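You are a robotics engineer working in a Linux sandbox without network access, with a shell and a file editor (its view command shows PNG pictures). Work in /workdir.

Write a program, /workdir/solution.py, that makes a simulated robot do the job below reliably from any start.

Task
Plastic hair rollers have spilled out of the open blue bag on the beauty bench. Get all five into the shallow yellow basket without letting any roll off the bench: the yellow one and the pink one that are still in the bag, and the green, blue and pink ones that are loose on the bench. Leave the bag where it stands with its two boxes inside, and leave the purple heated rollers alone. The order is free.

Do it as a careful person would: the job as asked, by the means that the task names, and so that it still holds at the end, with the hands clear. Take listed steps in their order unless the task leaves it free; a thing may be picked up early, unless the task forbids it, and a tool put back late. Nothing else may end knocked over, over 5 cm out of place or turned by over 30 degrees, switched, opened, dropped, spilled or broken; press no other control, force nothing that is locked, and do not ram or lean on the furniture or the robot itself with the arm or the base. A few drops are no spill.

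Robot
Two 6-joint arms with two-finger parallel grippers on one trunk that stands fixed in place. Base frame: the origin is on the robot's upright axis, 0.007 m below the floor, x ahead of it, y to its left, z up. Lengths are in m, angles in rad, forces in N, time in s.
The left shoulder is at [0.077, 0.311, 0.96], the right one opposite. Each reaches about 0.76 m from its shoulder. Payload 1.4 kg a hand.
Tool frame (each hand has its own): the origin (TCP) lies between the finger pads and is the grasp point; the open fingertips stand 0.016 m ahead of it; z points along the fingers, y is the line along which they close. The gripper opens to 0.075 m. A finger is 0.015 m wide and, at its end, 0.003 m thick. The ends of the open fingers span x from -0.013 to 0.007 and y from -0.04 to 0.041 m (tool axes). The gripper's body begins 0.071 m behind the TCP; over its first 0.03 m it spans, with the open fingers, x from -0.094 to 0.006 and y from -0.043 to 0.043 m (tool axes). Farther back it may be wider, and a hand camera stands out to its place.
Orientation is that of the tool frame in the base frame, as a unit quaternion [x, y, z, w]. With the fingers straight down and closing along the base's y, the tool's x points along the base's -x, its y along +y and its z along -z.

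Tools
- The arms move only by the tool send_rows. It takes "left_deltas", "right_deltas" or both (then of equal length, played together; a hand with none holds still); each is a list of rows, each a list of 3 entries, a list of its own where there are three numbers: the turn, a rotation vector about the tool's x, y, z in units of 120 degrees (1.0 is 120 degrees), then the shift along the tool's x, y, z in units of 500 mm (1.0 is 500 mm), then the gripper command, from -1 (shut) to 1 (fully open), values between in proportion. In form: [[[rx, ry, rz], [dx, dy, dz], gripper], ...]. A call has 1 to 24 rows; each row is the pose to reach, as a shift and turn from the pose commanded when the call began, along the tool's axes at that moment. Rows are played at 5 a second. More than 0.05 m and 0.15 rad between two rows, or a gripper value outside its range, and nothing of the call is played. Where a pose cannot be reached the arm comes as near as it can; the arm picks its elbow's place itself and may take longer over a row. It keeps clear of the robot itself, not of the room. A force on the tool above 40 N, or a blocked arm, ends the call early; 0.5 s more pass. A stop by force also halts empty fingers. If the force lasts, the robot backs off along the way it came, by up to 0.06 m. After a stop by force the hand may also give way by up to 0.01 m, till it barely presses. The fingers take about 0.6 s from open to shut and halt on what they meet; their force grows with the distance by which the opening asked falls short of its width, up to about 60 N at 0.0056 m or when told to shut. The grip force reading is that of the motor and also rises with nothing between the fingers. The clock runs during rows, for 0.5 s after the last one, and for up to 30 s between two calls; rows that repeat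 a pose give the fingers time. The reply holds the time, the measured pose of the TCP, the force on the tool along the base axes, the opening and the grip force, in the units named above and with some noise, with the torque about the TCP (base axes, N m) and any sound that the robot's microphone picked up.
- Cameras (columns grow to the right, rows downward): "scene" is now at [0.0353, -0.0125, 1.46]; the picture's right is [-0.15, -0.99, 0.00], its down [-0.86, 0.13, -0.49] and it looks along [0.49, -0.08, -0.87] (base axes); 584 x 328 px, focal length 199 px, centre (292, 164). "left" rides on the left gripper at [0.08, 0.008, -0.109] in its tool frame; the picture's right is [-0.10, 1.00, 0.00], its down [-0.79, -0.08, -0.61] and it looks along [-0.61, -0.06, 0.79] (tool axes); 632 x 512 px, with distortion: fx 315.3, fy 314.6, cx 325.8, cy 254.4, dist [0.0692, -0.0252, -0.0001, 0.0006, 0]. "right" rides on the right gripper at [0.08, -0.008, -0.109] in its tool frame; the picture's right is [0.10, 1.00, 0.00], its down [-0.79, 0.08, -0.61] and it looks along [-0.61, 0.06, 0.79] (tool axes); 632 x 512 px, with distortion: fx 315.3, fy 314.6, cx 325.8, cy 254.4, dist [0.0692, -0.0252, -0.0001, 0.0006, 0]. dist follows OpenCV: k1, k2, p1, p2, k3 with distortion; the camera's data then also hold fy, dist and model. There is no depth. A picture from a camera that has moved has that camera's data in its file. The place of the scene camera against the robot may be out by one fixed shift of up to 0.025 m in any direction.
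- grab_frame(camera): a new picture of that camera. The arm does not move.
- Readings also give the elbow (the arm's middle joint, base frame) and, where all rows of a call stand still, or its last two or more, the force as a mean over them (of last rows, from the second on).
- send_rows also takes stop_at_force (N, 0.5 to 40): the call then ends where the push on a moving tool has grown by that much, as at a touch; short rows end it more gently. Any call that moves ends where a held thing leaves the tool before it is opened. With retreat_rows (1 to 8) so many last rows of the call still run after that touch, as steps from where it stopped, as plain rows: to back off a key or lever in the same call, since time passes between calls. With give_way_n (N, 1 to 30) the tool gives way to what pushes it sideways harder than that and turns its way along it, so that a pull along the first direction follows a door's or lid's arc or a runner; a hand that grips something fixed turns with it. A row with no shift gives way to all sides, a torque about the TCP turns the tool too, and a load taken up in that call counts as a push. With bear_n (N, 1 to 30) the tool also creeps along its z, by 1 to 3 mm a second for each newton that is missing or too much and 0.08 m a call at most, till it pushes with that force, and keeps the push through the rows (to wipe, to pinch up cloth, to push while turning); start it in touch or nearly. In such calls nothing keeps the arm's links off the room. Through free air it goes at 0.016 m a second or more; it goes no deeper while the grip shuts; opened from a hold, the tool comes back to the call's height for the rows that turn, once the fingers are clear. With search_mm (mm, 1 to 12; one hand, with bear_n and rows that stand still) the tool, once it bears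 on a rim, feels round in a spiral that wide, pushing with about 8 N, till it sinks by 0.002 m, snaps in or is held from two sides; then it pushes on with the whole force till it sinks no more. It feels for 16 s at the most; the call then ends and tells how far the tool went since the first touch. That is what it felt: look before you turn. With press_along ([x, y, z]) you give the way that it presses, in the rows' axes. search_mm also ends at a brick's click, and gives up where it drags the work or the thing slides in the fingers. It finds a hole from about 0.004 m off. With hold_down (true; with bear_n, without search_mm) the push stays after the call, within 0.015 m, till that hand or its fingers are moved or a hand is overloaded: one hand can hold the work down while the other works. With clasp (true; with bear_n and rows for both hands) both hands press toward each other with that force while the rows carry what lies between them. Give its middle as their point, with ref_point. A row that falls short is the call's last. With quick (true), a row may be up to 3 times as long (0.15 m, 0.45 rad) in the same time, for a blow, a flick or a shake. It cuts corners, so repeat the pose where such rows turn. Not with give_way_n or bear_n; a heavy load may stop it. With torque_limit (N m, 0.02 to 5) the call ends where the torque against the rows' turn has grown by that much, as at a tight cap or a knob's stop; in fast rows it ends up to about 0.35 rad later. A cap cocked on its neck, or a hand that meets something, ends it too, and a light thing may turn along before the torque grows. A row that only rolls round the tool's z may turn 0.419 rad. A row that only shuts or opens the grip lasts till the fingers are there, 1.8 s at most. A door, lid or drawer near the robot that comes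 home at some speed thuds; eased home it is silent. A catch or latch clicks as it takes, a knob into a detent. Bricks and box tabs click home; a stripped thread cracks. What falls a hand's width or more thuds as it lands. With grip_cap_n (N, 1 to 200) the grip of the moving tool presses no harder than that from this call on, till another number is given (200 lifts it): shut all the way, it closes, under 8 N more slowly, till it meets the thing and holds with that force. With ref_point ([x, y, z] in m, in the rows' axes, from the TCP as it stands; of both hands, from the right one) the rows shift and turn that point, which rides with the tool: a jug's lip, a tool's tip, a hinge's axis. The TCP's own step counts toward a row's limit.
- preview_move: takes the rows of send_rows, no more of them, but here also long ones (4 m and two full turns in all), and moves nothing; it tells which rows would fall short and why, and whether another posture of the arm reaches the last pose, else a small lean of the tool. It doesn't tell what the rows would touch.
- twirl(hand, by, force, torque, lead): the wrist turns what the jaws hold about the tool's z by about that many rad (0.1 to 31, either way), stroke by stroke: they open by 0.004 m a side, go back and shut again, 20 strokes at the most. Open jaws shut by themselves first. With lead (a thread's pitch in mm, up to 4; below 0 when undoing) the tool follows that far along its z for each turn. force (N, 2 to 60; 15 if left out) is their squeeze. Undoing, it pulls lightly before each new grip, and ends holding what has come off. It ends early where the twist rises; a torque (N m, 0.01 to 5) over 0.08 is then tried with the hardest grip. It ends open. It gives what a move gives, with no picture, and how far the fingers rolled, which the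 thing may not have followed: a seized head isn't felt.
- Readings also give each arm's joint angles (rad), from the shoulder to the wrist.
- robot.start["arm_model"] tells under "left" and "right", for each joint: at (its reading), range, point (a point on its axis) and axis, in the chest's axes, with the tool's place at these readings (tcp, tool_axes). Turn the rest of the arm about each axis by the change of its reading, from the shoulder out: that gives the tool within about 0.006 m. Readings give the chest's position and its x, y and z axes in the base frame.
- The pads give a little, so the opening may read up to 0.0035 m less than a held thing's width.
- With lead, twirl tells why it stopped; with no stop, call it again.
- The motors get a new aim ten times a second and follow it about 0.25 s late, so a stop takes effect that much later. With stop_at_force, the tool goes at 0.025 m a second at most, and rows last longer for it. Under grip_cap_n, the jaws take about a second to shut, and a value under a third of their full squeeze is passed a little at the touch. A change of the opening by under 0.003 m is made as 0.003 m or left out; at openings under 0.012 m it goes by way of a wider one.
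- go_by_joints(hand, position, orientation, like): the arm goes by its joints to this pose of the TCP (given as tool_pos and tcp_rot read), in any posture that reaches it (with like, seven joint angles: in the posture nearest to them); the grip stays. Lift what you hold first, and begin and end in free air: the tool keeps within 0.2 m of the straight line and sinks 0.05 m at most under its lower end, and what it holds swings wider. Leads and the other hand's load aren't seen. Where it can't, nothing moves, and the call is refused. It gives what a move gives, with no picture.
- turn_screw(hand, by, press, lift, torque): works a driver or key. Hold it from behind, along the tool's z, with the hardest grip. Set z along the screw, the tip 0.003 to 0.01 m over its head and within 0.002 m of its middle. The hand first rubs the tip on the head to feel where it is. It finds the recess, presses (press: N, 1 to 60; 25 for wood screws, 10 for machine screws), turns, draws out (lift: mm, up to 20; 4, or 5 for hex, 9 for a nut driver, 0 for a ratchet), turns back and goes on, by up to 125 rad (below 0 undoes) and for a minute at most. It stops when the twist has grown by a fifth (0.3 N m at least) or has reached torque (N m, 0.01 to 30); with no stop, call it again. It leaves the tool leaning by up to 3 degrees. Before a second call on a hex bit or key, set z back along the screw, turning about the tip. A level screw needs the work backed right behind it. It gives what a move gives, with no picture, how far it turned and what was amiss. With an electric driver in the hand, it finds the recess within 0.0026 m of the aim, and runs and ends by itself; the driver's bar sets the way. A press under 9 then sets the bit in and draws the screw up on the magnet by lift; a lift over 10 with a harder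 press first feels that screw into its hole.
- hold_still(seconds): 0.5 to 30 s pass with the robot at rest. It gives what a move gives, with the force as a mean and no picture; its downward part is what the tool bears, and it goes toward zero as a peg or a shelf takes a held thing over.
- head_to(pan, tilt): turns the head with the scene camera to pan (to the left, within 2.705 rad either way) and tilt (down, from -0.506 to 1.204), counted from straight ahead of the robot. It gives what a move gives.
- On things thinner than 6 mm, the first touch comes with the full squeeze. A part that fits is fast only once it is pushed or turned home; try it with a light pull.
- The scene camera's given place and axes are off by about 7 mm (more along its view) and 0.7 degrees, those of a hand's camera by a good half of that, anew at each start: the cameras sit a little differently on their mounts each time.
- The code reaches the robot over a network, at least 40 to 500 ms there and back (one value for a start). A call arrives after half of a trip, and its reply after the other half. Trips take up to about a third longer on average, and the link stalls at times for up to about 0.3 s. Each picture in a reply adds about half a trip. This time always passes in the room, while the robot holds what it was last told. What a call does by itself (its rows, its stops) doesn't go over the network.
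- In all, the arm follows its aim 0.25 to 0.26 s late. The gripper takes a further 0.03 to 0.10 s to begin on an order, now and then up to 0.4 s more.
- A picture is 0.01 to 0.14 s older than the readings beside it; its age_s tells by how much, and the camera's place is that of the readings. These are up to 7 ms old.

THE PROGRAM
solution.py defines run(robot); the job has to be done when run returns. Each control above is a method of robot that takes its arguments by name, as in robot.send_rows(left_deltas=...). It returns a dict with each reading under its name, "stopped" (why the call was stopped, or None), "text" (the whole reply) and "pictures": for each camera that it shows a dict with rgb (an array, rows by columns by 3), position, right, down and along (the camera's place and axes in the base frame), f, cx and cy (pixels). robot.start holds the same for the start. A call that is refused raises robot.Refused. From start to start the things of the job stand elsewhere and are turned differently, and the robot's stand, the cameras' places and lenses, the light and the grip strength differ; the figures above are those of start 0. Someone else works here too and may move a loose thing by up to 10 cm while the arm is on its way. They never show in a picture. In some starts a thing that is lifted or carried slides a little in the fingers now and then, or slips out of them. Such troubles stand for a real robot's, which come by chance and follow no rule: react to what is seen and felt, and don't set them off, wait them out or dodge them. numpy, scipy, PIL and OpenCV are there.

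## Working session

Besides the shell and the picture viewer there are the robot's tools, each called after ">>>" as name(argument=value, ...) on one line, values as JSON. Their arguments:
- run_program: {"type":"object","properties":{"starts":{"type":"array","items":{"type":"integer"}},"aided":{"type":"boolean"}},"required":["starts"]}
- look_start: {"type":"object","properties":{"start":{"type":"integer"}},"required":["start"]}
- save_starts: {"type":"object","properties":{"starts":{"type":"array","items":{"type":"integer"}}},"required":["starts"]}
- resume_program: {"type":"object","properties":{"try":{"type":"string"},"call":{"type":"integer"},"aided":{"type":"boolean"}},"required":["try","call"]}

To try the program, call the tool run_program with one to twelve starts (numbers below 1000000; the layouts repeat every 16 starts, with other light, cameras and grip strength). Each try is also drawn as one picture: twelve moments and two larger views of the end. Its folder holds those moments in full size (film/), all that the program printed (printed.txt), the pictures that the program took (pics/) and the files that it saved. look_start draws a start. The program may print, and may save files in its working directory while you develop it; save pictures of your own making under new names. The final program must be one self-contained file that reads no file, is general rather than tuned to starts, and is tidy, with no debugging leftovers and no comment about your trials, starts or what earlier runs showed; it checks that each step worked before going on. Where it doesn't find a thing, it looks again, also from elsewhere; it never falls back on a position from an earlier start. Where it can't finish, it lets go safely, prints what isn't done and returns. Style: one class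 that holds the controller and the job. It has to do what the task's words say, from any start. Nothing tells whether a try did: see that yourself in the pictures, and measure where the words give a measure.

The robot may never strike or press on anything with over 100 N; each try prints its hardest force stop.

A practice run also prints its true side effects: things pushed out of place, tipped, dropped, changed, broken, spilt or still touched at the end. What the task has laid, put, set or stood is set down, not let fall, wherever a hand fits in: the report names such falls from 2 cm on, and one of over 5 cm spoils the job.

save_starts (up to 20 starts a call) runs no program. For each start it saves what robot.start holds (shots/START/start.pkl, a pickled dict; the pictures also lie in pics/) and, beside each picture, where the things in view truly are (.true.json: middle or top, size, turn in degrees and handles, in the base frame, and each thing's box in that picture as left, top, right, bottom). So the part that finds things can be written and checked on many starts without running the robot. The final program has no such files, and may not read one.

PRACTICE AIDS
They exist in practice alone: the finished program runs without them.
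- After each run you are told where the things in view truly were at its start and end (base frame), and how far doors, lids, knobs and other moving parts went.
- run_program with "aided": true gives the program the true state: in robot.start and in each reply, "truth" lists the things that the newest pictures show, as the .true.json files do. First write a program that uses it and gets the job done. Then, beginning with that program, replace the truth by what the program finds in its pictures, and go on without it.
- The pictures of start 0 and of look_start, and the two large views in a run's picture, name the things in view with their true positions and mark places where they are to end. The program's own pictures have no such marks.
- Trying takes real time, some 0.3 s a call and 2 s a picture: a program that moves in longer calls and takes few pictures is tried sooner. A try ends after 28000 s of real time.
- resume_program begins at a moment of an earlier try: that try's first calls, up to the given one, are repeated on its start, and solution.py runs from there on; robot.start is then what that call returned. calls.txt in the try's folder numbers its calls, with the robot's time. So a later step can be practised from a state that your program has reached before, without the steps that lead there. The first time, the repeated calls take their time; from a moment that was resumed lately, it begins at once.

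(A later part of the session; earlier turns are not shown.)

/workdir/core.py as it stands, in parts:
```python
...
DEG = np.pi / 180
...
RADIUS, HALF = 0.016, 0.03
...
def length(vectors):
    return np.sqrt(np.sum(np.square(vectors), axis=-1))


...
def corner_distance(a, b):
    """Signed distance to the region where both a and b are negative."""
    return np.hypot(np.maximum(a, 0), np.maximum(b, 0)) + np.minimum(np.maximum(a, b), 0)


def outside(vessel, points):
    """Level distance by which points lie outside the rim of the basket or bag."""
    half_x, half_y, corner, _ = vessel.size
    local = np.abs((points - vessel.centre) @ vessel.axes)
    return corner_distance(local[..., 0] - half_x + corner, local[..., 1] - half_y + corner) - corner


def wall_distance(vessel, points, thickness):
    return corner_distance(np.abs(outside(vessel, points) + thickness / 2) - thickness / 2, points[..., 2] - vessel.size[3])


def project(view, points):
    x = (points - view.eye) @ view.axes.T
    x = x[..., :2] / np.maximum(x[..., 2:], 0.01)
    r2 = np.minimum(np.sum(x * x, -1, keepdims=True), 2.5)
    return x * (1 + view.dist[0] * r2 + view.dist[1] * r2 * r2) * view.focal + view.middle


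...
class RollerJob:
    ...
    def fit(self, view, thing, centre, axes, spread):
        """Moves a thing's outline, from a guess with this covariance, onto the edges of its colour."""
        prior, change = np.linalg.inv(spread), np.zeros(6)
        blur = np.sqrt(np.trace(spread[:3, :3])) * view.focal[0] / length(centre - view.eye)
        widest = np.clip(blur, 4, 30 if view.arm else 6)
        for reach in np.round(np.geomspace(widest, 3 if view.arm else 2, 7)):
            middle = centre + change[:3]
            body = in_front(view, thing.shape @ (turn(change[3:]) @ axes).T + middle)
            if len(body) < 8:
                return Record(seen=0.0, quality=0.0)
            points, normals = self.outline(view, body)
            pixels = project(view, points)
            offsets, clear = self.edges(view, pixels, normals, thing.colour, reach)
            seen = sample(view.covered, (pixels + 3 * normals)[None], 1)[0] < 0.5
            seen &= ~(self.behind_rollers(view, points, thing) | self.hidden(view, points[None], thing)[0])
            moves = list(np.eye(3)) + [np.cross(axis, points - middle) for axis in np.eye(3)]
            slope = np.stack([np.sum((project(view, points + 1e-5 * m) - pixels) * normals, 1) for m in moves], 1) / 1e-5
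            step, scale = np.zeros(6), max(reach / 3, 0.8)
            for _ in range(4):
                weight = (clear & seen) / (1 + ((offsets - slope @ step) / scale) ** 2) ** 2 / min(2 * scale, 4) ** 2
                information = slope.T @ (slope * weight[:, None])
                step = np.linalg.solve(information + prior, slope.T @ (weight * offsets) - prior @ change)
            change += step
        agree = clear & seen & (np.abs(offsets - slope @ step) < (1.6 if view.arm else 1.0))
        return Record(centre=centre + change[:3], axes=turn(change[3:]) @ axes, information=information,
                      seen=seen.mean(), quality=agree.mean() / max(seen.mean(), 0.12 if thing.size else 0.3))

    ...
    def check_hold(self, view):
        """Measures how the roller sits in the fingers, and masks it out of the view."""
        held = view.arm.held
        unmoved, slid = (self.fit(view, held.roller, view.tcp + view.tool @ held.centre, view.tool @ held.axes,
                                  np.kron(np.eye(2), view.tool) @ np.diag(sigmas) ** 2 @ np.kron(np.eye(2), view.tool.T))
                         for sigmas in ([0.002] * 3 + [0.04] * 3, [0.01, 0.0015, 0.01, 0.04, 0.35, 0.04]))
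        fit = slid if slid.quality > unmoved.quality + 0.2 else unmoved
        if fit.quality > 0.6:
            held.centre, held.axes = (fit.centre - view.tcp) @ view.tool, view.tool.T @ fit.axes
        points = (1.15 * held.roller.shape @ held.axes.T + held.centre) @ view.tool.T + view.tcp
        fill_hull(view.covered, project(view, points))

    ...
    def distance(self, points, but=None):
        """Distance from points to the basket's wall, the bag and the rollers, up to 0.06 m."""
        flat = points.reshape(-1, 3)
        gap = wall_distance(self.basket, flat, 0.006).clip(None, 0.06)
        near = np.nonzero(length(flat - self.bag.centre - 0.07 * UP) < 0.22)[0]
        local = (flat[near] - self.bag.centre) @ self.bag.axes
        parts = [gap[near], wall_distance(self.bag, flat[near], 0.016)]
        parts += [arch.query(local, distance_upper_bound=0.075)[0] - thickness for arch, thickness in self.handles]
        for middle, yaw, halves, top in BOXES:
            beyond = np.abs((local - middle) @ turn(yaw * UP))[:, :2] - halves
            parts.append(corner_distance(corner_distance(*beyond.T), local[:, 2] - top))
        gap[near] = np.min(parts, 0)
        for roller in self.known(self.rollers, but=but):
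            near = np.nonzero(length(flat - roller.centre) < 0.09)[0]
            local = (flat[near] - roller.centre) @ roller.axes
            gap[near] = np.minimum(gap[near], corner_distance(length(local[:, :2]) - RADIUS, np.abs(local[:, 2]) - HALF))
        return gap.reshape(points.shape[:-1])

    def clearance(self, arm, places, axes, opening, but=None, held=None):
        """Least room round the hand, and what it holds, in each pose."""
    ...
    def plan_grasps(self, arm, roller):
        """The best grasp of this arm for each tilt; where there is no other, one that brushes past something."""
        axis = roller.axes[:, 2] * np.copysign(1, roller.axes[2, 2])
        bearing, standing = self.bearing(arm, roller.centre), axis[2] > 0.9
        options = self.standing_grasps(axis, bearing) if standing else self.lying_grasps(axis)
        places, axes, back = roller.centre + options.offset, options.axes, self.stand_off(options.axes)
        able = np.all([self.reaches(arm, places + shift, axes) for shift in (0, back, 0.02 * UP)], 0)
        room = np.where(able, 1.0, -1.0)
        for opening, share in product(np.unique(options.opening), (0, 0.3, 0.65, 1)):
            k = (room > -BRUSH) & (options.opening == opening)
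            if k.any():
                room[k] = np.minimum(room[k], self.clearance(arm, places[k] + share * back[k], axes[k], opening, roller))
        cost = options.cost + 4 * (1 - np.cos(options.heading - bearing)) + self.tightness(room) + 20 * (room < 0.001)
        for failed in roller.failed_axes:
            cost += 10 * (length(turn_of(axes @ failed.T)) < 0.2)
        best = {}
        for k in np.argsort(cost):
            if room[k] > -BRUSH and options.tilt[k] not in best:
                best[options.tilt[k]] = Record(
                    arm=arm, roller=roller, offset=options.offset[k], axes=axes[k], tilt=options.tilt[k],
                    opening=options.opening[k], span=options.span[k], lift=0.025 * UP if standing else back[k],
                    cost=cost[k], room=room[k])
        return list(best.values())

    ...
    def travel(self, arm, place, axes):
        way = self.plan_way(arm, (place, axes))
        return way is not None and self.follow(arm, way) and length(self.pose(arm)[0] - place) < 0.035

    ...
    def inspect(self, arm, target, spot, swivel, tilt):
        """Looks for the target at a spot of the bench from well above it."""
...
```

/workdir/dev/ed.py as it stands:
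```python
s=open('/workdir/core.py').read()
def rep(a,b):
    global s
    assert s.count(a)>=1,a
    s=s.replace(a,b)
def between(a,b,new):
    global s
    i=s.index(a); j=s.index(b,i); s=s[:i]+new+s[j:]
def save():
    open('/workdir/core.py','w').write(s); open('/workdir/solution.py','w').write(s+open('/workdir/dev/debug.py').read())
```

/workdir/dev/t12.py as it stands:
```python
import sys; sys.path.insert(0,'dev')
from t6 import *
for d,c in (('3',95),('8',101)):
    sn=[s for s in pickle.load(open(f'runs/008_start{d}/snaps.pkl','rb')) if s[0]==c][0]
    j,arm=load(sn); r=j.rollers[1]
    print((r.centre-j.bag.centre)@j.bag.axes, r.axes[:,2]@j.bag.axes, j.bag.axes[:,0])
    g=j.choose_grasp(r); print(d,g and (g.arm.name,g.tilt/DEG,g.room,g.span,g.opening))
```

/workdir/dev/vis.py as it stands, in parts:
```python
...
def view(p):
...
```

```bash
cd /workdir && sed -n 820,1260p core.py
```

```text
            above = options.places[0, 2] + balls[:, :3] @ options.axes[0, 2] - 2 * HALF - BASKET_FLOOR
            low = above - balls[:, 3] < 0.02
            points = options.places[:, None, :2] + balls[low, :3] @ options.axes[:, :2].transpose(0, 2, 1)
            level = length(points[:, None] - options.feet[:, None, :2]) - RADIUS
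            beside = self.tightness(np.min(corner_distance(level, above[low]) - balls[low, 3], -1))
            cost = total[:, None] + options.cost + load[:, options.spot]
            blocked = 1 - np.exp(-load / 4) @ np.exp(-beside / 4).T / load.shape[1]
            plan, pose = np.unravel_index(np.argsort(cost + 6 * blocked, axis=None)[:3000], cost.shape)
            total, load = cost[plan, pose], load[plan] + beside[pose]
        return np.min(total[:, None] + load, 0)

    def choose_spot(self, arm):
        """A spot for the held roller, which should stand or lie there as flat as there is room for."""
        burdens = self.burdens()
        burdens = np.minimum(burdens - burdens.min(), 12)
        tilts = np.arange(-10, 69, 2) * DEG
        lean = np.arccos(np.abs(attitude(0, tilts)[:, 2] @ arm.held.axes[:, 2]).clip(0, 1))
        wobble = np.minimum(np.minimum(lean, np.pi / 2 - lean) / (4 * DEG), 4) ** 2
        best, least, tried = None, np.inf, []
        for k in np.argsort(wobble):
            if wobble[k] + 1 < least and all(abs(k - j) > 2 for j in tried):
                tried.append(k)
                options = self.spot_options(arm, arm.held, tilts[k])
                if options is None:
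                    continue
                cost = np.where(options.room > 0, wobble[k] + options.cost + burdens[options.spot], np.inf)
                if cost.min() < least:
                    least, j = cost.min(), cost.argmin()
                    best = Record(local=options.local[j], axes=options.axes[j], room=options.room[j])
        return best

    def choose_grasp(self, roller):
        """The best grasp, of either arm, from which the roller can also be set down in the basket."""
        grasps = [grasp for arm in self.arms for grasp in self.plan_grasps(arm, roller)]
        for grasp in grasps:
            grasp.cost += 30 * length(roller.centre[:2] - grasp.arm.base[:2]) ** 2
        best, least = None, np.inf
        for grasp in sorted(grasps, key=lambda g: g.cost):
            if grasp.cost + 1 < least:
                held = Record(roller=roller, centre=-grasp.offset @ grasp.axes, axes=grasp.axes.T @ roller.axes,
                              span=grasp.span)
                options = self.spot_options(grasp.arm, held, grasp.tilt)
                cost = grasp.cost + (min(options.cost.min(), 20) if options else 20)
                if cost < least:
                    best, least = grasp, cost
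        return best

    @staticmethod
    def interpolate(poses, step):
        """Poses along straight lines through the given ones, without the first."""
        places, axes = [], []
        for (start, start_axes), (end, end_axes) in zip(poses, poses[1:]):
            swing = turn_of(end_axes @ start_axes.T)
            count = int(np.ceil(max(length(end - start) / step, length(swing) / (4 * step)) - 1e-6))
            for share in np.arange(1, count + 1) / max(count, 1):
                places.append(start + share * (end - start))
                axes.append(turn(share * swing) @ start_axes)
        return np.array(places or [poses[-1][0]]), np.array(axes or [poses[-1][1]])

    def plan_way(self, arm, goal):
        """Poses that lead clear of everything to the goal, no higher and no farther round than is needed."""
        ends = [self.pose(arm), goal]
        opening = max(self.width(arm), arm.opening)
        at_ends = self.clearance(arm, *map(np.array, zip(*ends)), opening, held=arm.held)
        lowest = min(place[2] for place, _ in ends)
        detours = product(np.arange(0, 0.25, 0.02), (0, 0.025, 0.05, 0.09, 0.15), (0, 0.2, 0.45))
        best, most = None, -np.inf
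        for rise, back, lean in sorted(detours, key=lambda d: d[0] + 1.5 * d[1] + 0.1 * d[2]):
            way = [(place + UP * max(lowest + rise - place[2], 0) - back * unit((place - arm.base) * [1, 1, 0]),
                    axes @ turn([0, -lean, 0])) for place, axes in ends] + [goal]
            places, axes = self.interpolate(ends[:1] + way, 0.015)
            if self.reaches(arm, places, axes, 0.2).all():
                wanted = np.min([room - 0.002 + 0.2 * length(places - place) for room, (place, _) in zip(at_ends, ends)], 0)
                spare = np.min(self.clearance(arm, places, axes, opening, held=arm.held) - np.minimum(wanted, 0.02))
                if spare > most:
                    best, most = way, spare
                if spare >= 0:
                    break
        return best if most > -0.012 else None

    # Moving

    def send(self, arm, rows):
        """Plays rows of (turn, shift) in the tool's axes; False where the call was cut short."""
        grip = float(2 * arm.opening / FULL_OPEN - 1)
        rows = [[(spin / (120 * DEG)).tolist(), (shift / 0.5).tolist(), grip] for spin, shift in rows]
        try:
            self.reading = self.robot.send_rows(**{arm.name + "_deltas": rows}, grip_cap_n=GRIP_N)
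        except self.robot.Refused:
            return False
        stopped = self.reading["stopped"]
        if stopped and arm.held:
            self.reading = self.robot.hold_still(seconds=1.0)  # emptied jaws need a moment to shut
        return not stopped

    def follow(self, arm, poses, step=0.025):
        """Moves the tool through these poses, leading each joint by what it trails; False where it was stopped."""
        start = self.pose(arm)
        places, axes = self.interpolate([start] + poses, step)
        angles = self.inverse(arm, np.r_[[start[0]], places], np.r_[[start[1]], axes])[0]
        aims = []
        for row, change in zip(angles, np.diff(angles, axis=0, prepend=angles[:1])):
            arm.lead = np.clip(arm.lead + 4 * change, -TRAIL, TRAIL)
            aims.append(self.forward(arm, row + arm.lead)[:2])
        arm.parked = False
        self.cov[arm.shift, arm.shift] += 0.0005 ** 2 + (0.012 * length(places[-1] - start[0])) ** 2
        self.cov[arm.play, arm.play] += 0.001 ** 2 + (0.008 * (angles[-1] - angles[0])) ** 2
        for first in range(0, len(aims) - 1, 23):
            origin, frame = aims[first]
            rows = [(turn_of(frame.T @ a), (p - origin) @ frame) for p, a in aims[first + 1:first + 24]]
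            if not self.send(arm, rows + rows[-1:]):
                return False
        return True

    def travel(self, arm, place, axes):
        way = self.plan_way(arm, (place, axes))
        return way is not None and self.follow(arm, way) and length(self.pose(arm)[0] - place) < 0.035

    def ease_to(self, arm, place, axes, tolerance=0.002):
        """Moves slowly and straight to a pose and makes up for what the soft joints leave over.

        Where something holds the hand up, it takes the pressure off again and gives up.
        """
        start, strain = self.pose(arm)[0], np.zeros(3)
        legs = np.linspace(start, place, 2 + int(length(place - start) / 0.045))[1:]
        for goal in [*legs, place, place]:
            if length(self.pose(arm)[0] - goal) > tolerance:
                if not self.follow(arm, [(goal, axes)], 0.012):
                    return False
                strain += self.pose(arm)[0] - goal
                if strain[2] > 0.014 or length(strain) > 0.022:
                    self.follow(arm, [(self.pose(arm)[0] + strain, axes)], 0.012)
                    return False
        return length(self.pose(arm)[0] - place) < 0.008

    def set_jaws(self, arm, opening):
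        arm.opening = min(opening, FULL_OPEN)
        self.send(arm, [(np.zeros(3), np.zeros(3))] * 2)

    def park(self, arm):
        """Takes the arm to its side of the trunk, out of the head's view and the other arm's way."""
        if arm.parked:
            return
        height = 1.03 - self.state[self.bench][0]
        rest = np.array([0.17, 0.52 * arm.sign, height]), attitude(55 * DEG * arm.sign, 20 * DEG)
        if self.clutter is None or not self.travel(arm, *rest):
            place, axes = self.pose(arm)
            way = [] if self.clutter is None else [(place + self.stand_off(axes), axes)]
            if place[2] < height - 0.05:
                way.append((np.array([min(place[0], 0.22), place[1], height]),
                            attitude(self.bearing(arm, place), 20 * DEG)))
            self.follow(arm, way + [rest])
        arm.parked = True

    def make_room_for(self, arm):
        for other in self.arms:
            if other is not arm:
                self.park(other)

    # The job

    def in_basket(self, roller):
        return roller.centre is not None and outside(self.basket, roller.centre) < -0.008

    def waiting(self):
        """The rollers still to be fetched whose places are known: fallen ones, those in the bag, then near to far."""
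        rollers = [r for r in self.known(self.rollers) if not self.in_basket(r) and r.attempts < ATTEMPTS]
        return sorted(rollers, key=lambda r: (r.attempts // 3, not r.fell, r.origin != "bag", r.colour == "yellow",
                                              min(length(r.centre - arm.base) for arm in self.arms)))

    def holds(self, arm):
        return arm.held is not None and self.width(arm) > RADIUS

    def inspect(self, arm, target, spot, swivel, tilt):
        """Looks for the target at a spot of the bench from well above it."""
        self.make_room_for(arm)
        heading = self.bearing(arm, spot) + swivel
        tilts = tilt + np.arange(0, 44, 4) * DEG
        axes, rays = attitude(heading, tilts), attitude(heading, tilts + 13 * DEG)[:, :, 2]
        places = spot * [1, 1, 0] + 0.33 * rays / rays[:, 2:] - axes @ arm.lens
        able = self.reaches(arm, places, axes) & (self.clearance(arm, places, axes, FULL_OPEN, held=arm.held) > 0.02)
        if not (able.any() and self.travel(arm, places[able][0], axes[able][0])):
            return False
        self.look(arm, target, spot)
        return target.seen

    def survey(self, arm):
        """Learns the arm's errors and the basket's place from a look at the basket and its surroundings."""
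        spot = self.basket.centre + [0, 0.06 * arm.sign, 0]
        found = any(self.inspect(arm, self.basket, spot, swivel, tilt * DEG)
                    for swivel, tilt in ((0, 26), (0.25, 16), (-0.25, 30)))
        arm.surveyed |= found
        return found

    def look_round(self, arm, roller, spot):
        return any(self.inspect(arm, roller, spot, swivel, tilt * DEG) for swivel, tilt in ((0, 6), (0.5, 24), (-0.5, 24)))

    def search(self, roller):
        """Looks for a roller with the hands' cameras: at its last place, in the basket and the bag, and beside them."""
        last = roller.last if roller.centre is None else roller.centre
        spots = [last, self.basket.centre, self.bag.centre,
                 self.basket.centre + [0, 0.27, 0], self.bag.centre - [0, 0.25, 0]]
        for spot in [spot for spot in spots if spot is not None]:
            for arm in sorted(self.arms, key=lambda a: length(a.base - spot)):
                if arm.sign * spot[1] > -0.15 and (arm.surveyed or self.survey(arm)):
                    if self.look_round(arm, roller, spot):
                        return True
        roller.proven = False
        return False

    def pick(self, grasp):
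        """Takes the roller; False where it has moved meanwhile or isn't in the hand afterwards."""
        arm, roller, axes = grasp.arm, grasp.roller, grasp.axes
        planned, axis = roller.centre, roller.axes[:, 2]
        above = planned + grasp.offset + self.stand_off(axes)

        def unmoved():
            return length(roller.centre - planned) < 0.012 and abs(axis @ roller.axes[:, 2]) > np.cos(12 * DEG)

        arm.opening = grasp.opening
        if not self.travel(arm, above, axes):
            roller.seen = False
            return False
        view = self.look(arm, roller)
        if not (roller.seen or roller.proven and self.coloured_share(view, roller) > 0.6):
            if not roller.proven:
                roller.lookalikes.append(roller.centre)
            self.forget(roller)
            return False
        if not unmoved():
            return False
        if self.ease_to(arm, roller.centre + grasp.offset, axes, 0.005):
            self.look(arm, roller)
            if unmoved() and self.ease_to(arm, roller.centre + grasp.offset, axes):
                if self.grip(arm, roller, grasp.span):
                    return True
                self.set_jaws(arm, grasp.opening)
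        self.follow(arm, [(above, axes)], 0.015)
        roller.seen = False
        roller.failed_axes.append(axes)
        return False

    def grip(self, arm, roller, span):
        """Shuts the jaws on the roller, which squares it to them; False where they don't halt at its width."""
        self.set_jaws(arm, 0)
        if abs(self.width(arm) - span) > 0.008:
            return False
        place, axes = self.pose(arm)
        lowest = np.min(roller.shape @ roller.axes[2])
        along = roller.axes[:, 2] @ axes
        squared = turn(np.cross(along, unit(along * ([1, 0, 1] if span == 2 * RADIUS else [0, 1, 0]))))
        arm.held = Record(roller=roller, centre=(roller.centre - place) @ axes * [1, 0, 1], span=span,
                          axes=squared @ axes.T @ roller.axes, taken_from=(roller.centre + lowest * UP, axes))
        self.forget(roller)
        return True

    def deliver(self, arm):
        """Carries the held roller to a free spot in the basket and sets it down there."""
        surveyed = False
        for _ in range(5):
            spot = self.choose_spot(arm) if self.holds(arm) else None
            if spot is None:
                return False
            held, axis = arm.held, arm.held.axes[:, 2]
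            planned = self.resting_place(held, self.basket.centre + self.basket.axes @ spot.local, spot.axes)
            if not (self.travel(arm, planned + HOVER * UP, spot.axes) and self.holds(arm)):
                continue
            view = self.look(arm, self.basket)
            if not (self.basket.seen or surveyed and self.coloured_share(view, self.basket) > 0.4):
                surveyed = self.survey(arm)
                continue
            foot = self.basket.centre + self.basket.axes @ spot.local
            place = self.resting_place(held, foot, spot.axes)
            room = self.room_to_set_down(arm, held, place[None], spot.axes[None])[0]
            as_planned = length(place - planned) < 0.015 and abs(axis @ held.axes[:, 2]) > np.cos(10 * DEG)
            if as_planned and room > min(spot.room - 0.003, 0.006) and self.set_down(arm, foot, spot.axes):
                return True
        return False

    def set_down(self, arm, foot, axes):
        """Lowers the held roller onto a point, lets go only if it got there, and lifts the hand clear."""
        held = arm.held
        place = self.resting_place(held, foot, axes)
        for roller in filter(self.in_basket, self.rollers):
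            roller.seen = False
        down = (self.ease_to(arm, place + 0.008 * UP, axes, 0.004) and self.follow(arm, [(place, axes)], 0.004)
                and self.ease_to(arm, place, axes, 0.004))
        if not self.holds(arm):
            return False
        if down:
            place, now = self.pose(arm)
            roomy = self.clearance(arm, place[None], now[None], held.span + 0.028)[0] > 0.008
            self.set_jaws(arm, held.span + (0.028 if roomy else 0.016))
            arm.held = None
            self.assume(held.roller, place + now @ held.centre, now @ held.axes, [0.004, 0.004, 0.003, 0.1, 0.1, 0.2])
        self.follow(arm, [(place + HOVER * UP, axes)], 0.015)
        return down

    def put_back(self, arm):
        """Sets the held roller down where it was taken from."""
        foot, axes = arm.held.taken_from
        above = self.resting_place(arm.held, foot, axes) + self.stand_off(axes)
        return self.travel(arm, above, axes) and self.holds(arm) and self.set_down(arm, foot, axes)

    def let_go(self, arm):
        """Lowers the held roller straight down as far as there is room, and opens the hand there."""
        place, axes = self.pose(arm)
        lowest = self.resting_place(arm.held, BASKET_FLOOR * UP, axes)[2]
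        places = place - np.outer(np.linspace(0, max(place[2] - lowest, 0), 60), UP)
        room = self.room_to_set_down(arm, arm.held, places, np.tile(axes, (60, 1, 1)))
        self.follow(arm, [(places[np.cumprod(room[1:] > 0).sum()], axes)], 0.012)
        self.set_jaws(arm, arm.held.span + 0.016)
        self.follow(arm, [(place + 0.02 * UP, axes)], 0.015)

    def look_after_fall(self, arm):
        """Looks for the roller that has left this hand on the way."""
        roller, arm.held = arm.held.roller, None
        roller.last, roller.fell = self.pose(arm)[0], True
        arm.opening = FULL_OPEN
        self.look_round(arm, roller, roller.last)

    def fetch(self, roller, grasp):
        """One attempt at bringing a roller into the basket."""
        if not grasp.arm.surveyed:
            roller.attempts += not self.survey(grasp.arm)
            return
        arm = grasp.arm
        roller.attempts += 1
        self.make_room_for(arm)
        if not self.pick(grasp):
            return
        place, axes = self.pose(arm)
        self.follow(arm, [(place + grasp.lift, axes)], 0.012)
        for _ in range(3):
            if self.deliver(arm) or self.holds(arm) and self.put_back(arm):
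                self.look(arm, roller)
                return
        if self.holds(arm):
            self.let_go(arm)
        self.look_after_fall(arm)

    def fetch_all(self):
        """Fetches the waiting rollers in turn, cramped ones last, till one of them has to be looked for."""
        while True:
            best = None
            for grasp in filter(None, map(self.choose_grasp, self.waiting())):
                if best is None or grasp.room > best.room:
                    best = grasp
                if best.room > 0.008:
                    break
            if best is None:
                return
            self.fetch(best.roller, best)
            if best.roller.centre is None or not best.roller.seen:
                return

    def work(self):
        """Looks and fetches in rounds, from another pose of the head after each round that brought nothing."""
        for arm in self.arms:
            self.find_fingertips(self.make_view(self.reading["pictures"][arm.name], arm))
        idle = 0
        while idle < len(HEAD_POSES):
            attempts = sum(roller.attempts for roller in self.rollers)
            if self.look_over_bench(*HEAD_POSES[idle], anywhere=idle > 0):
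                for roller in self.rollers:
                    if roller.centre is None or not roller.seen or idle and not self.in_basket(roller):
                        self.search(roller)
                if all(roller.seen and self.in_basket(roller) for roller in self.rollers):
                    return
                self.fetch_all()
            idle += attempts == sum(roller.attempts for roller in self.rollers)

    def run(self):
        try:
            self.work()
        except (self.robot.Refused, np.linalg.LinAlgError) as trouble:
            print("Can't go on:", trouble)
        for arm in self.arms:
            if self.holds(arm):
                self.let_go(arm)
            self.park(arm)
        missing = [roller.name for roller in self.rollers if not (roller.seen and self.in_basket(roller))]
        print("Not seen in the basket: " + ", ".join(missing) if missing else "All five rollers are in the basket.")


def run(robot):
    RollerJob(robot).run()
```

```bash
cd /workdir && python3 - <<'E'
import sys; sys.path.insert(0,'/workdir/dev')
from ed import *
rep('''    return corner_distance(np.abs(outside(vessel, points) + thickness / 2) - thickness / 2, points[..., 2] - vessel.size[3])
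''','''    beside = np.abs(outside(vessel, points) + thickness / 2) - thickness / 2
    return corner_distance(beside, points[..., 2] - vessel.size[3])
''')
rep('''            moves = list(np.eye(3)) + [np.cross(axis, points - middle) for axis in np.eye(3)]
            slope = np.stack([np.sum((project(view, points + 1e-5 * m) - pixels) * normals, 1) for m in moves], 1) / 1e-5
''','''            moves = list(np.eye(3)) + [np.cross(axis, points - middle) for axis in np.eye(3)]
            shifts = [project(view, points + 1e-5 * move) - pixels for move in moves]
            slope = np.sum(np.multiply(shifts, normals), -1).T / 1e-5
''')
rep('''        held = view.arm.held
        unmoved, slid = (self.fit(view, held.roller, view.tcp + view.tool @ held.centre, view.tool @ held.axes,
                                  np.kron(np.eye(2), view.tool) @ np.diag(sigmas) ** 2 @ np.kron(np.eye(2), view.tool.T))
''','''        held, frame = view.arm.held, np.kron(np.eye(2), view.tool)
        unmoved, slid = (self.fit(view, held.roller, view.tcp + view.tool @ held.centre, view.tool @ held.axes,
                                  frame @ np.diag(sigmas) ** 2 @ frame.T)
''')
rep('''            gap[near] = np.minimum(gap[near], corner_distance(length(local[:, :2]) - RADIUS, np.abs(local[:, 2]) - HALF))
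''','''            to_roller = corner_distance(length(local[:, :2]) - RADIUS, np.abs(local[:, 2]) - HALF)
            gap[near] = np.minimum(gap[near], to_roller)
''')
rep('''                room[k] = np.minimum(room[k], self.clearance(arm, places[k] + share * back[k], axes[k], opening, roller))
''','''                on_the_way = places[k] + share * back[k]
                room[k] = np.minimum(room[k], self.clearance(arm, on_the_way, axes[k], opening, roller))
''')
rep('''                wanted = np.min([room - 0.002 + 0.2 * length(places - place) for room, (place, _) in zip(at_ends, ends)], 0)
''','''                wanted = np.min([room - 0.002 + 0.2 * length(places - place)
                                 for room, (place, _) in zip(at_ends, ends)], 0)
''')
rep('''        return any(self.inspect(arm, roller, spot, swivel, tilt * DEG) for swivel, tilt in ((0, 6), (0.5, 24), (-0.5, 24)))
''','''        return any(self.inspect(arm, roller, spot, swivel, tilt * DEG)
                   for swivel, tilt in ((0, 6), (0.5, 24), (-0.5, 24)))
''')
rep('''        if not self.travel(arm, above, axes):
            roller.seen = False
            return False
''','''        if not self.travel(arm, above, axes):
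            roller.seen = False
            roller.failed_axes.append(axes)
            return False
''')
save()
E
awk 'length>120' core.py; python3 -m pyflakes core.py 2>/dev/null; timeout 500 python3 dev/t12.py | tail -20; cat dev/debug.py | head -120
```

```text
[0.08869299 0.01080393 0.08364665] [ 0.71181698 -0.70233325 -0.00667721] [-2.40480427e-02  9.99710795e-01  1.32661021e-04]
3 ('right', np.float64(29.999999999999996), np.float64(0.002191334210545091), np.float64(0.032), np.float64(0.06))
[ 0.01197553 -0.06608492  0.09040098] [ 0.15332041 -0.9881693   0.00377974] [-1.87613842e-02  9.99823985e-01  9.98373200e-05]
8 None


import pickle, time, traceback, contextlib
SEED = 1
class Tap:
    def __init__(s, robot): s.r = robot; s.start = robot.start; s.Refused = robot.Refused; s.log = []; s.truth = []
    def __getattr__(s, name):
        def call(**kw):
            if len(s.log) > 330: raise RuntimeError('too many calls')
            o = getattr(s.r, name)(**kw); s.log.append((name, kw, o))
            if o.get('truth') and name == 'grab_frame': s.truth = o['truth']
            if o.get('stopped'): print('   STOP', len(s.log), o['stopped'])
            for l in o['text'].split('\n'):
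                if 'out of reach' in l or 'sound' in l or 'heard' in l: print('   NOTE', len(s.log), l)
            for k in o:
                if 'sound' in k or 'heard' in k: print('   SOUND', len(s.log), o[k])
            return o
        return call
def mm(v): return None if v is None else np.round(np.array(v) * 1000, 1).tolist()
def trace(job):
    tap = job.robot
    def wrap(name, fmt):
        f = getattr(job, name, None)
        if f is None: return
        def g(*a, **k):
            t = time.process_time(); r = f(*a, **k); m = fmt(r, *a, **k)
            if m is not None: print(f'[{len(tap.log)} t{job.reading["time_s"]} cpu{time.process_time() - t:.1f}] {name}', m)
            return r
        setattr(job, name, g)
    def err(th):
        nm = {'basket': 'peg basket', 'bag': 'baby bag'}.get(th.name, 'hair roller')
        T = [np.array(t.get('centre', t.get('top'))) for t in tap.truth if t['name'] == nm]
        if not T or th.centre is None: return ''
        e = min((th.centre + job.state[0] * UP - t for t in T), key=length)
        return ' err' + str(mm(e if nm == 'hair roller' else e[:2]))
    def desc(th): return f'{th.name[:22]} {mm(th.centre)}' + (f' az{th.axes[2, 2]:.2f}' if th.centre is not None else '') + err(th)
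    got = []
    def ab(r, v, th, fit): got.append(f'{th.colour}:{fit.quality:.2f}' + ('' if r else '!'))
    def flush(): m = ' '.join(got); got.clear(); return m
    def hd(a): return round(float(np.degrees(np.arctan2(-a[0, 1], a[1, 1]))))
    wrap('absorb', ab)
    wrap('look', lambda r, arm, th, *a, **k: f'{arm.name} {th.seen} {desc(th)} | {flush()} bench {job.state[0]:.4f}')
    wrap('look_over_bench', lambda r, *a, **k: f'{r} {flush()} bench {job.state[0]:.4f}' + ''.join('\n      ' + desc(t) for t in [job.basket, job.bag] + job.rollers))
    wrap('seek_roller', lambda r, v, th, *a, **k: f'{r} {desc(th)}' if r and (v.arm or job.clutter is not None) else None)
    wrap('seek_vessel', lambda r, v, th, q: f'{r} {desc(th)}' if r and (v.arm or job.clutter is not None) else None)
    wrap('check_hold', lambda r, v: f'{r} {mm(v.arm.held.centre)} axis {np.round(v.tool @ v.arm.held.axes[:, 2], 2)}')
    wrap('find_fingertips', lambda r, v: f'{v.arm.name} {mm(v.arm.lens_error)}')
    wrap('choose_grasp', lambda g, ro: f'== {ro.name} ' + ('None' if g is None else f'{g.arm.name} head {hd(g.axes)} tilt {g.tilt / DEG:.0f} open {g.opening:.3f} off {mm(g.offset)} room {mm(g.room)}'))
    wrap('choose_spot', lambda s, arm, *a: 'None' if s is None else f'{mm(s.local)} head {hd(s.axes)} tilt {np.degrees(np.arccos(-s.axes[2, 2])):.0f} room {mm(s.room)}')
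    wrap('plan_way', lambda w, *a: 'None' if w is None else None)
    wrap('follow', lambda r, arm, poses, *a, **k: f'{r} {[np.round(p * 1000).astype(int).tolist() for p, _ in poses]} miss {mm(job.pose(arm)[0] - poses[-1][0])} F {job.reading[arm.name + "_contact_force"]} w {job.width(arm)}')
    wrap('set_jaws', lambda r, arm, o: f'{o:.3f} -> {job.width(arm)} {job.reading[arm.name + "_finger_force"]}N')
    wrap('fetch', lambda r, ro, *a: f'{ro.name} {job.in_basket(ro)}')
    wrap('search', lambda r, ro, *a: f'{ro.name} {r}')
    wrap('let_go', lambda r, *a: f'{r}')
    wrap('put_back', lambda r, *a: f'{r}')
    wrap('look_after_fall', lambda r, *a: f'{r}')
def inject(job, tap):
    # practice only: drop rollers on the way and falsify what is believed
    rng = np.random.default_rng(int(abs(sum(tap.start['left_tool_pos']) * 1e4)) + SEED)
    travel, pick, deliver = job.travel, job.pick, job.deliver
    drops = set(rng.choice(5, 2, replace=False).tolist()); moves = {int(rng.integers(2, 5))}; baskets = {int(rng.integers(0, 5))}
    def which(r): return [x is r for x in job.rollers].index(True)
    def shift(): a = rng.uniform(0, 6.28); return rng.uniform(0.03, 0.1) * np.array([np.cos(a), np.sin(a), 0])
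    def travel2(arm, place, axes):
        if arm.held and which(arm.held.roller) in drops:
            way = job.plan_way(arm, (place, axes))
            if way:
                drops.discard(which(arm.held.roller))
                P, A = job.interpolate([job.pose(arm)] + way, 0.02); k = int(rng.uniform(0.0, 0.6) * len(P)) + 1
                job.follow(arm, list(zip(P[:k], A[:k]))); print('FAULT drop', arm.held.roller.name, mm(P[k - 1]))
                job.set_jaws(arm, arm.held.span + 0.004)
                if rng.random() < 0.5: job.set_jaws(arm, arm.held.span + 0.012)
                job.follow(arm, list(zip(P[k:k + 2], A[k:k + 2])) or [job.pose(arm)]); job.set_jaws(arm, 0)
                return False
        return travel(arm, place, axes)
    def pick2(g):
        if which(g.roller) in moves:
            moves.clear(); s = shift(); s[1] = abs(s[1]); s[0] = -abs(s[0]); print('FAULT move', g.roller.name, mm(s)); g.roller.centre = g.roller.centre + s
        return pick(g)
    def deliver2(arm):
        if arm.held and which(arm.held.roller) in baskets:
            baskets.clear(); s = shift(); print('FAULT basket', mm(s))
            for t in [r for r in job.rollers if job.in_basket(r)] + [job.basket]: t.centre = t.centre + s
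        return deliver(arm)
    grip = job.grip; slides = set(range(5)) - drops
    def grip2(arm, roller, span):
        ok = grip(arm, roller, span)
        if ok and which(roller) in slides:
            slides.discard(which(roller)); p, a = job.pose(arm); t = rng.uniform(-8, 20) * DEG if which(roller) > 1 else rng.uniform(-6, 10) * DEG
            s = np.r_[-rng.uniform(0, 0.006) * unit(a[:2, 2]), rng.uniform(0.002, 0.011)]; print('FAULT slide', roller.name, mm(s), round(t / DEG))
            job.set_jaws(arm, 0.05); job.follow(arm, [(p + s, a @ turn([0, -t, 0]))], 0.012); job.set_jaws(arm, 0)
        return ok
    job.travel, job.pick, job.deliver, job.grip = travel2, pick2, deliver2, grip2
def run(robot):
    tap = Tap(robot)
    with open('trace.txt', 'w') as f, contextlib.redirect_stdout(f):
        try:
            job = RollerJob(tap); trace(job)
            if robot.start.get('truth'): inject(job, tap)
            job.run()
        except Exception:
            print(traceback.format_exc())
        finally:
            pickle.dump((robot.start, tap.log), open('log.pkl', 'wb'))
    L = open('trace.txt').read().splitlines()
    print('\n'.join([l[:120] for l in L if 'STOP' in l][:4] + L[-1:]))
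```

```bash
cd /workdir && cp core.py solution.py && python3 -c "import solution" && grep -n -i "debug\|pickle\|open(\|truth" solution.py; python3 -c "
for s in [208,1313,2466,3619,47012,58325,69638,70951,812264,923577,34890,456203]: print(s, s%16, end='; ')"
```

```text
208 0; 1313 1; 2466 2; 3619 3; 47012 4; 58325 5; 69638 6; 70951 7; 812264 8; 923577 9; 34890 10; 456203 11; 
```

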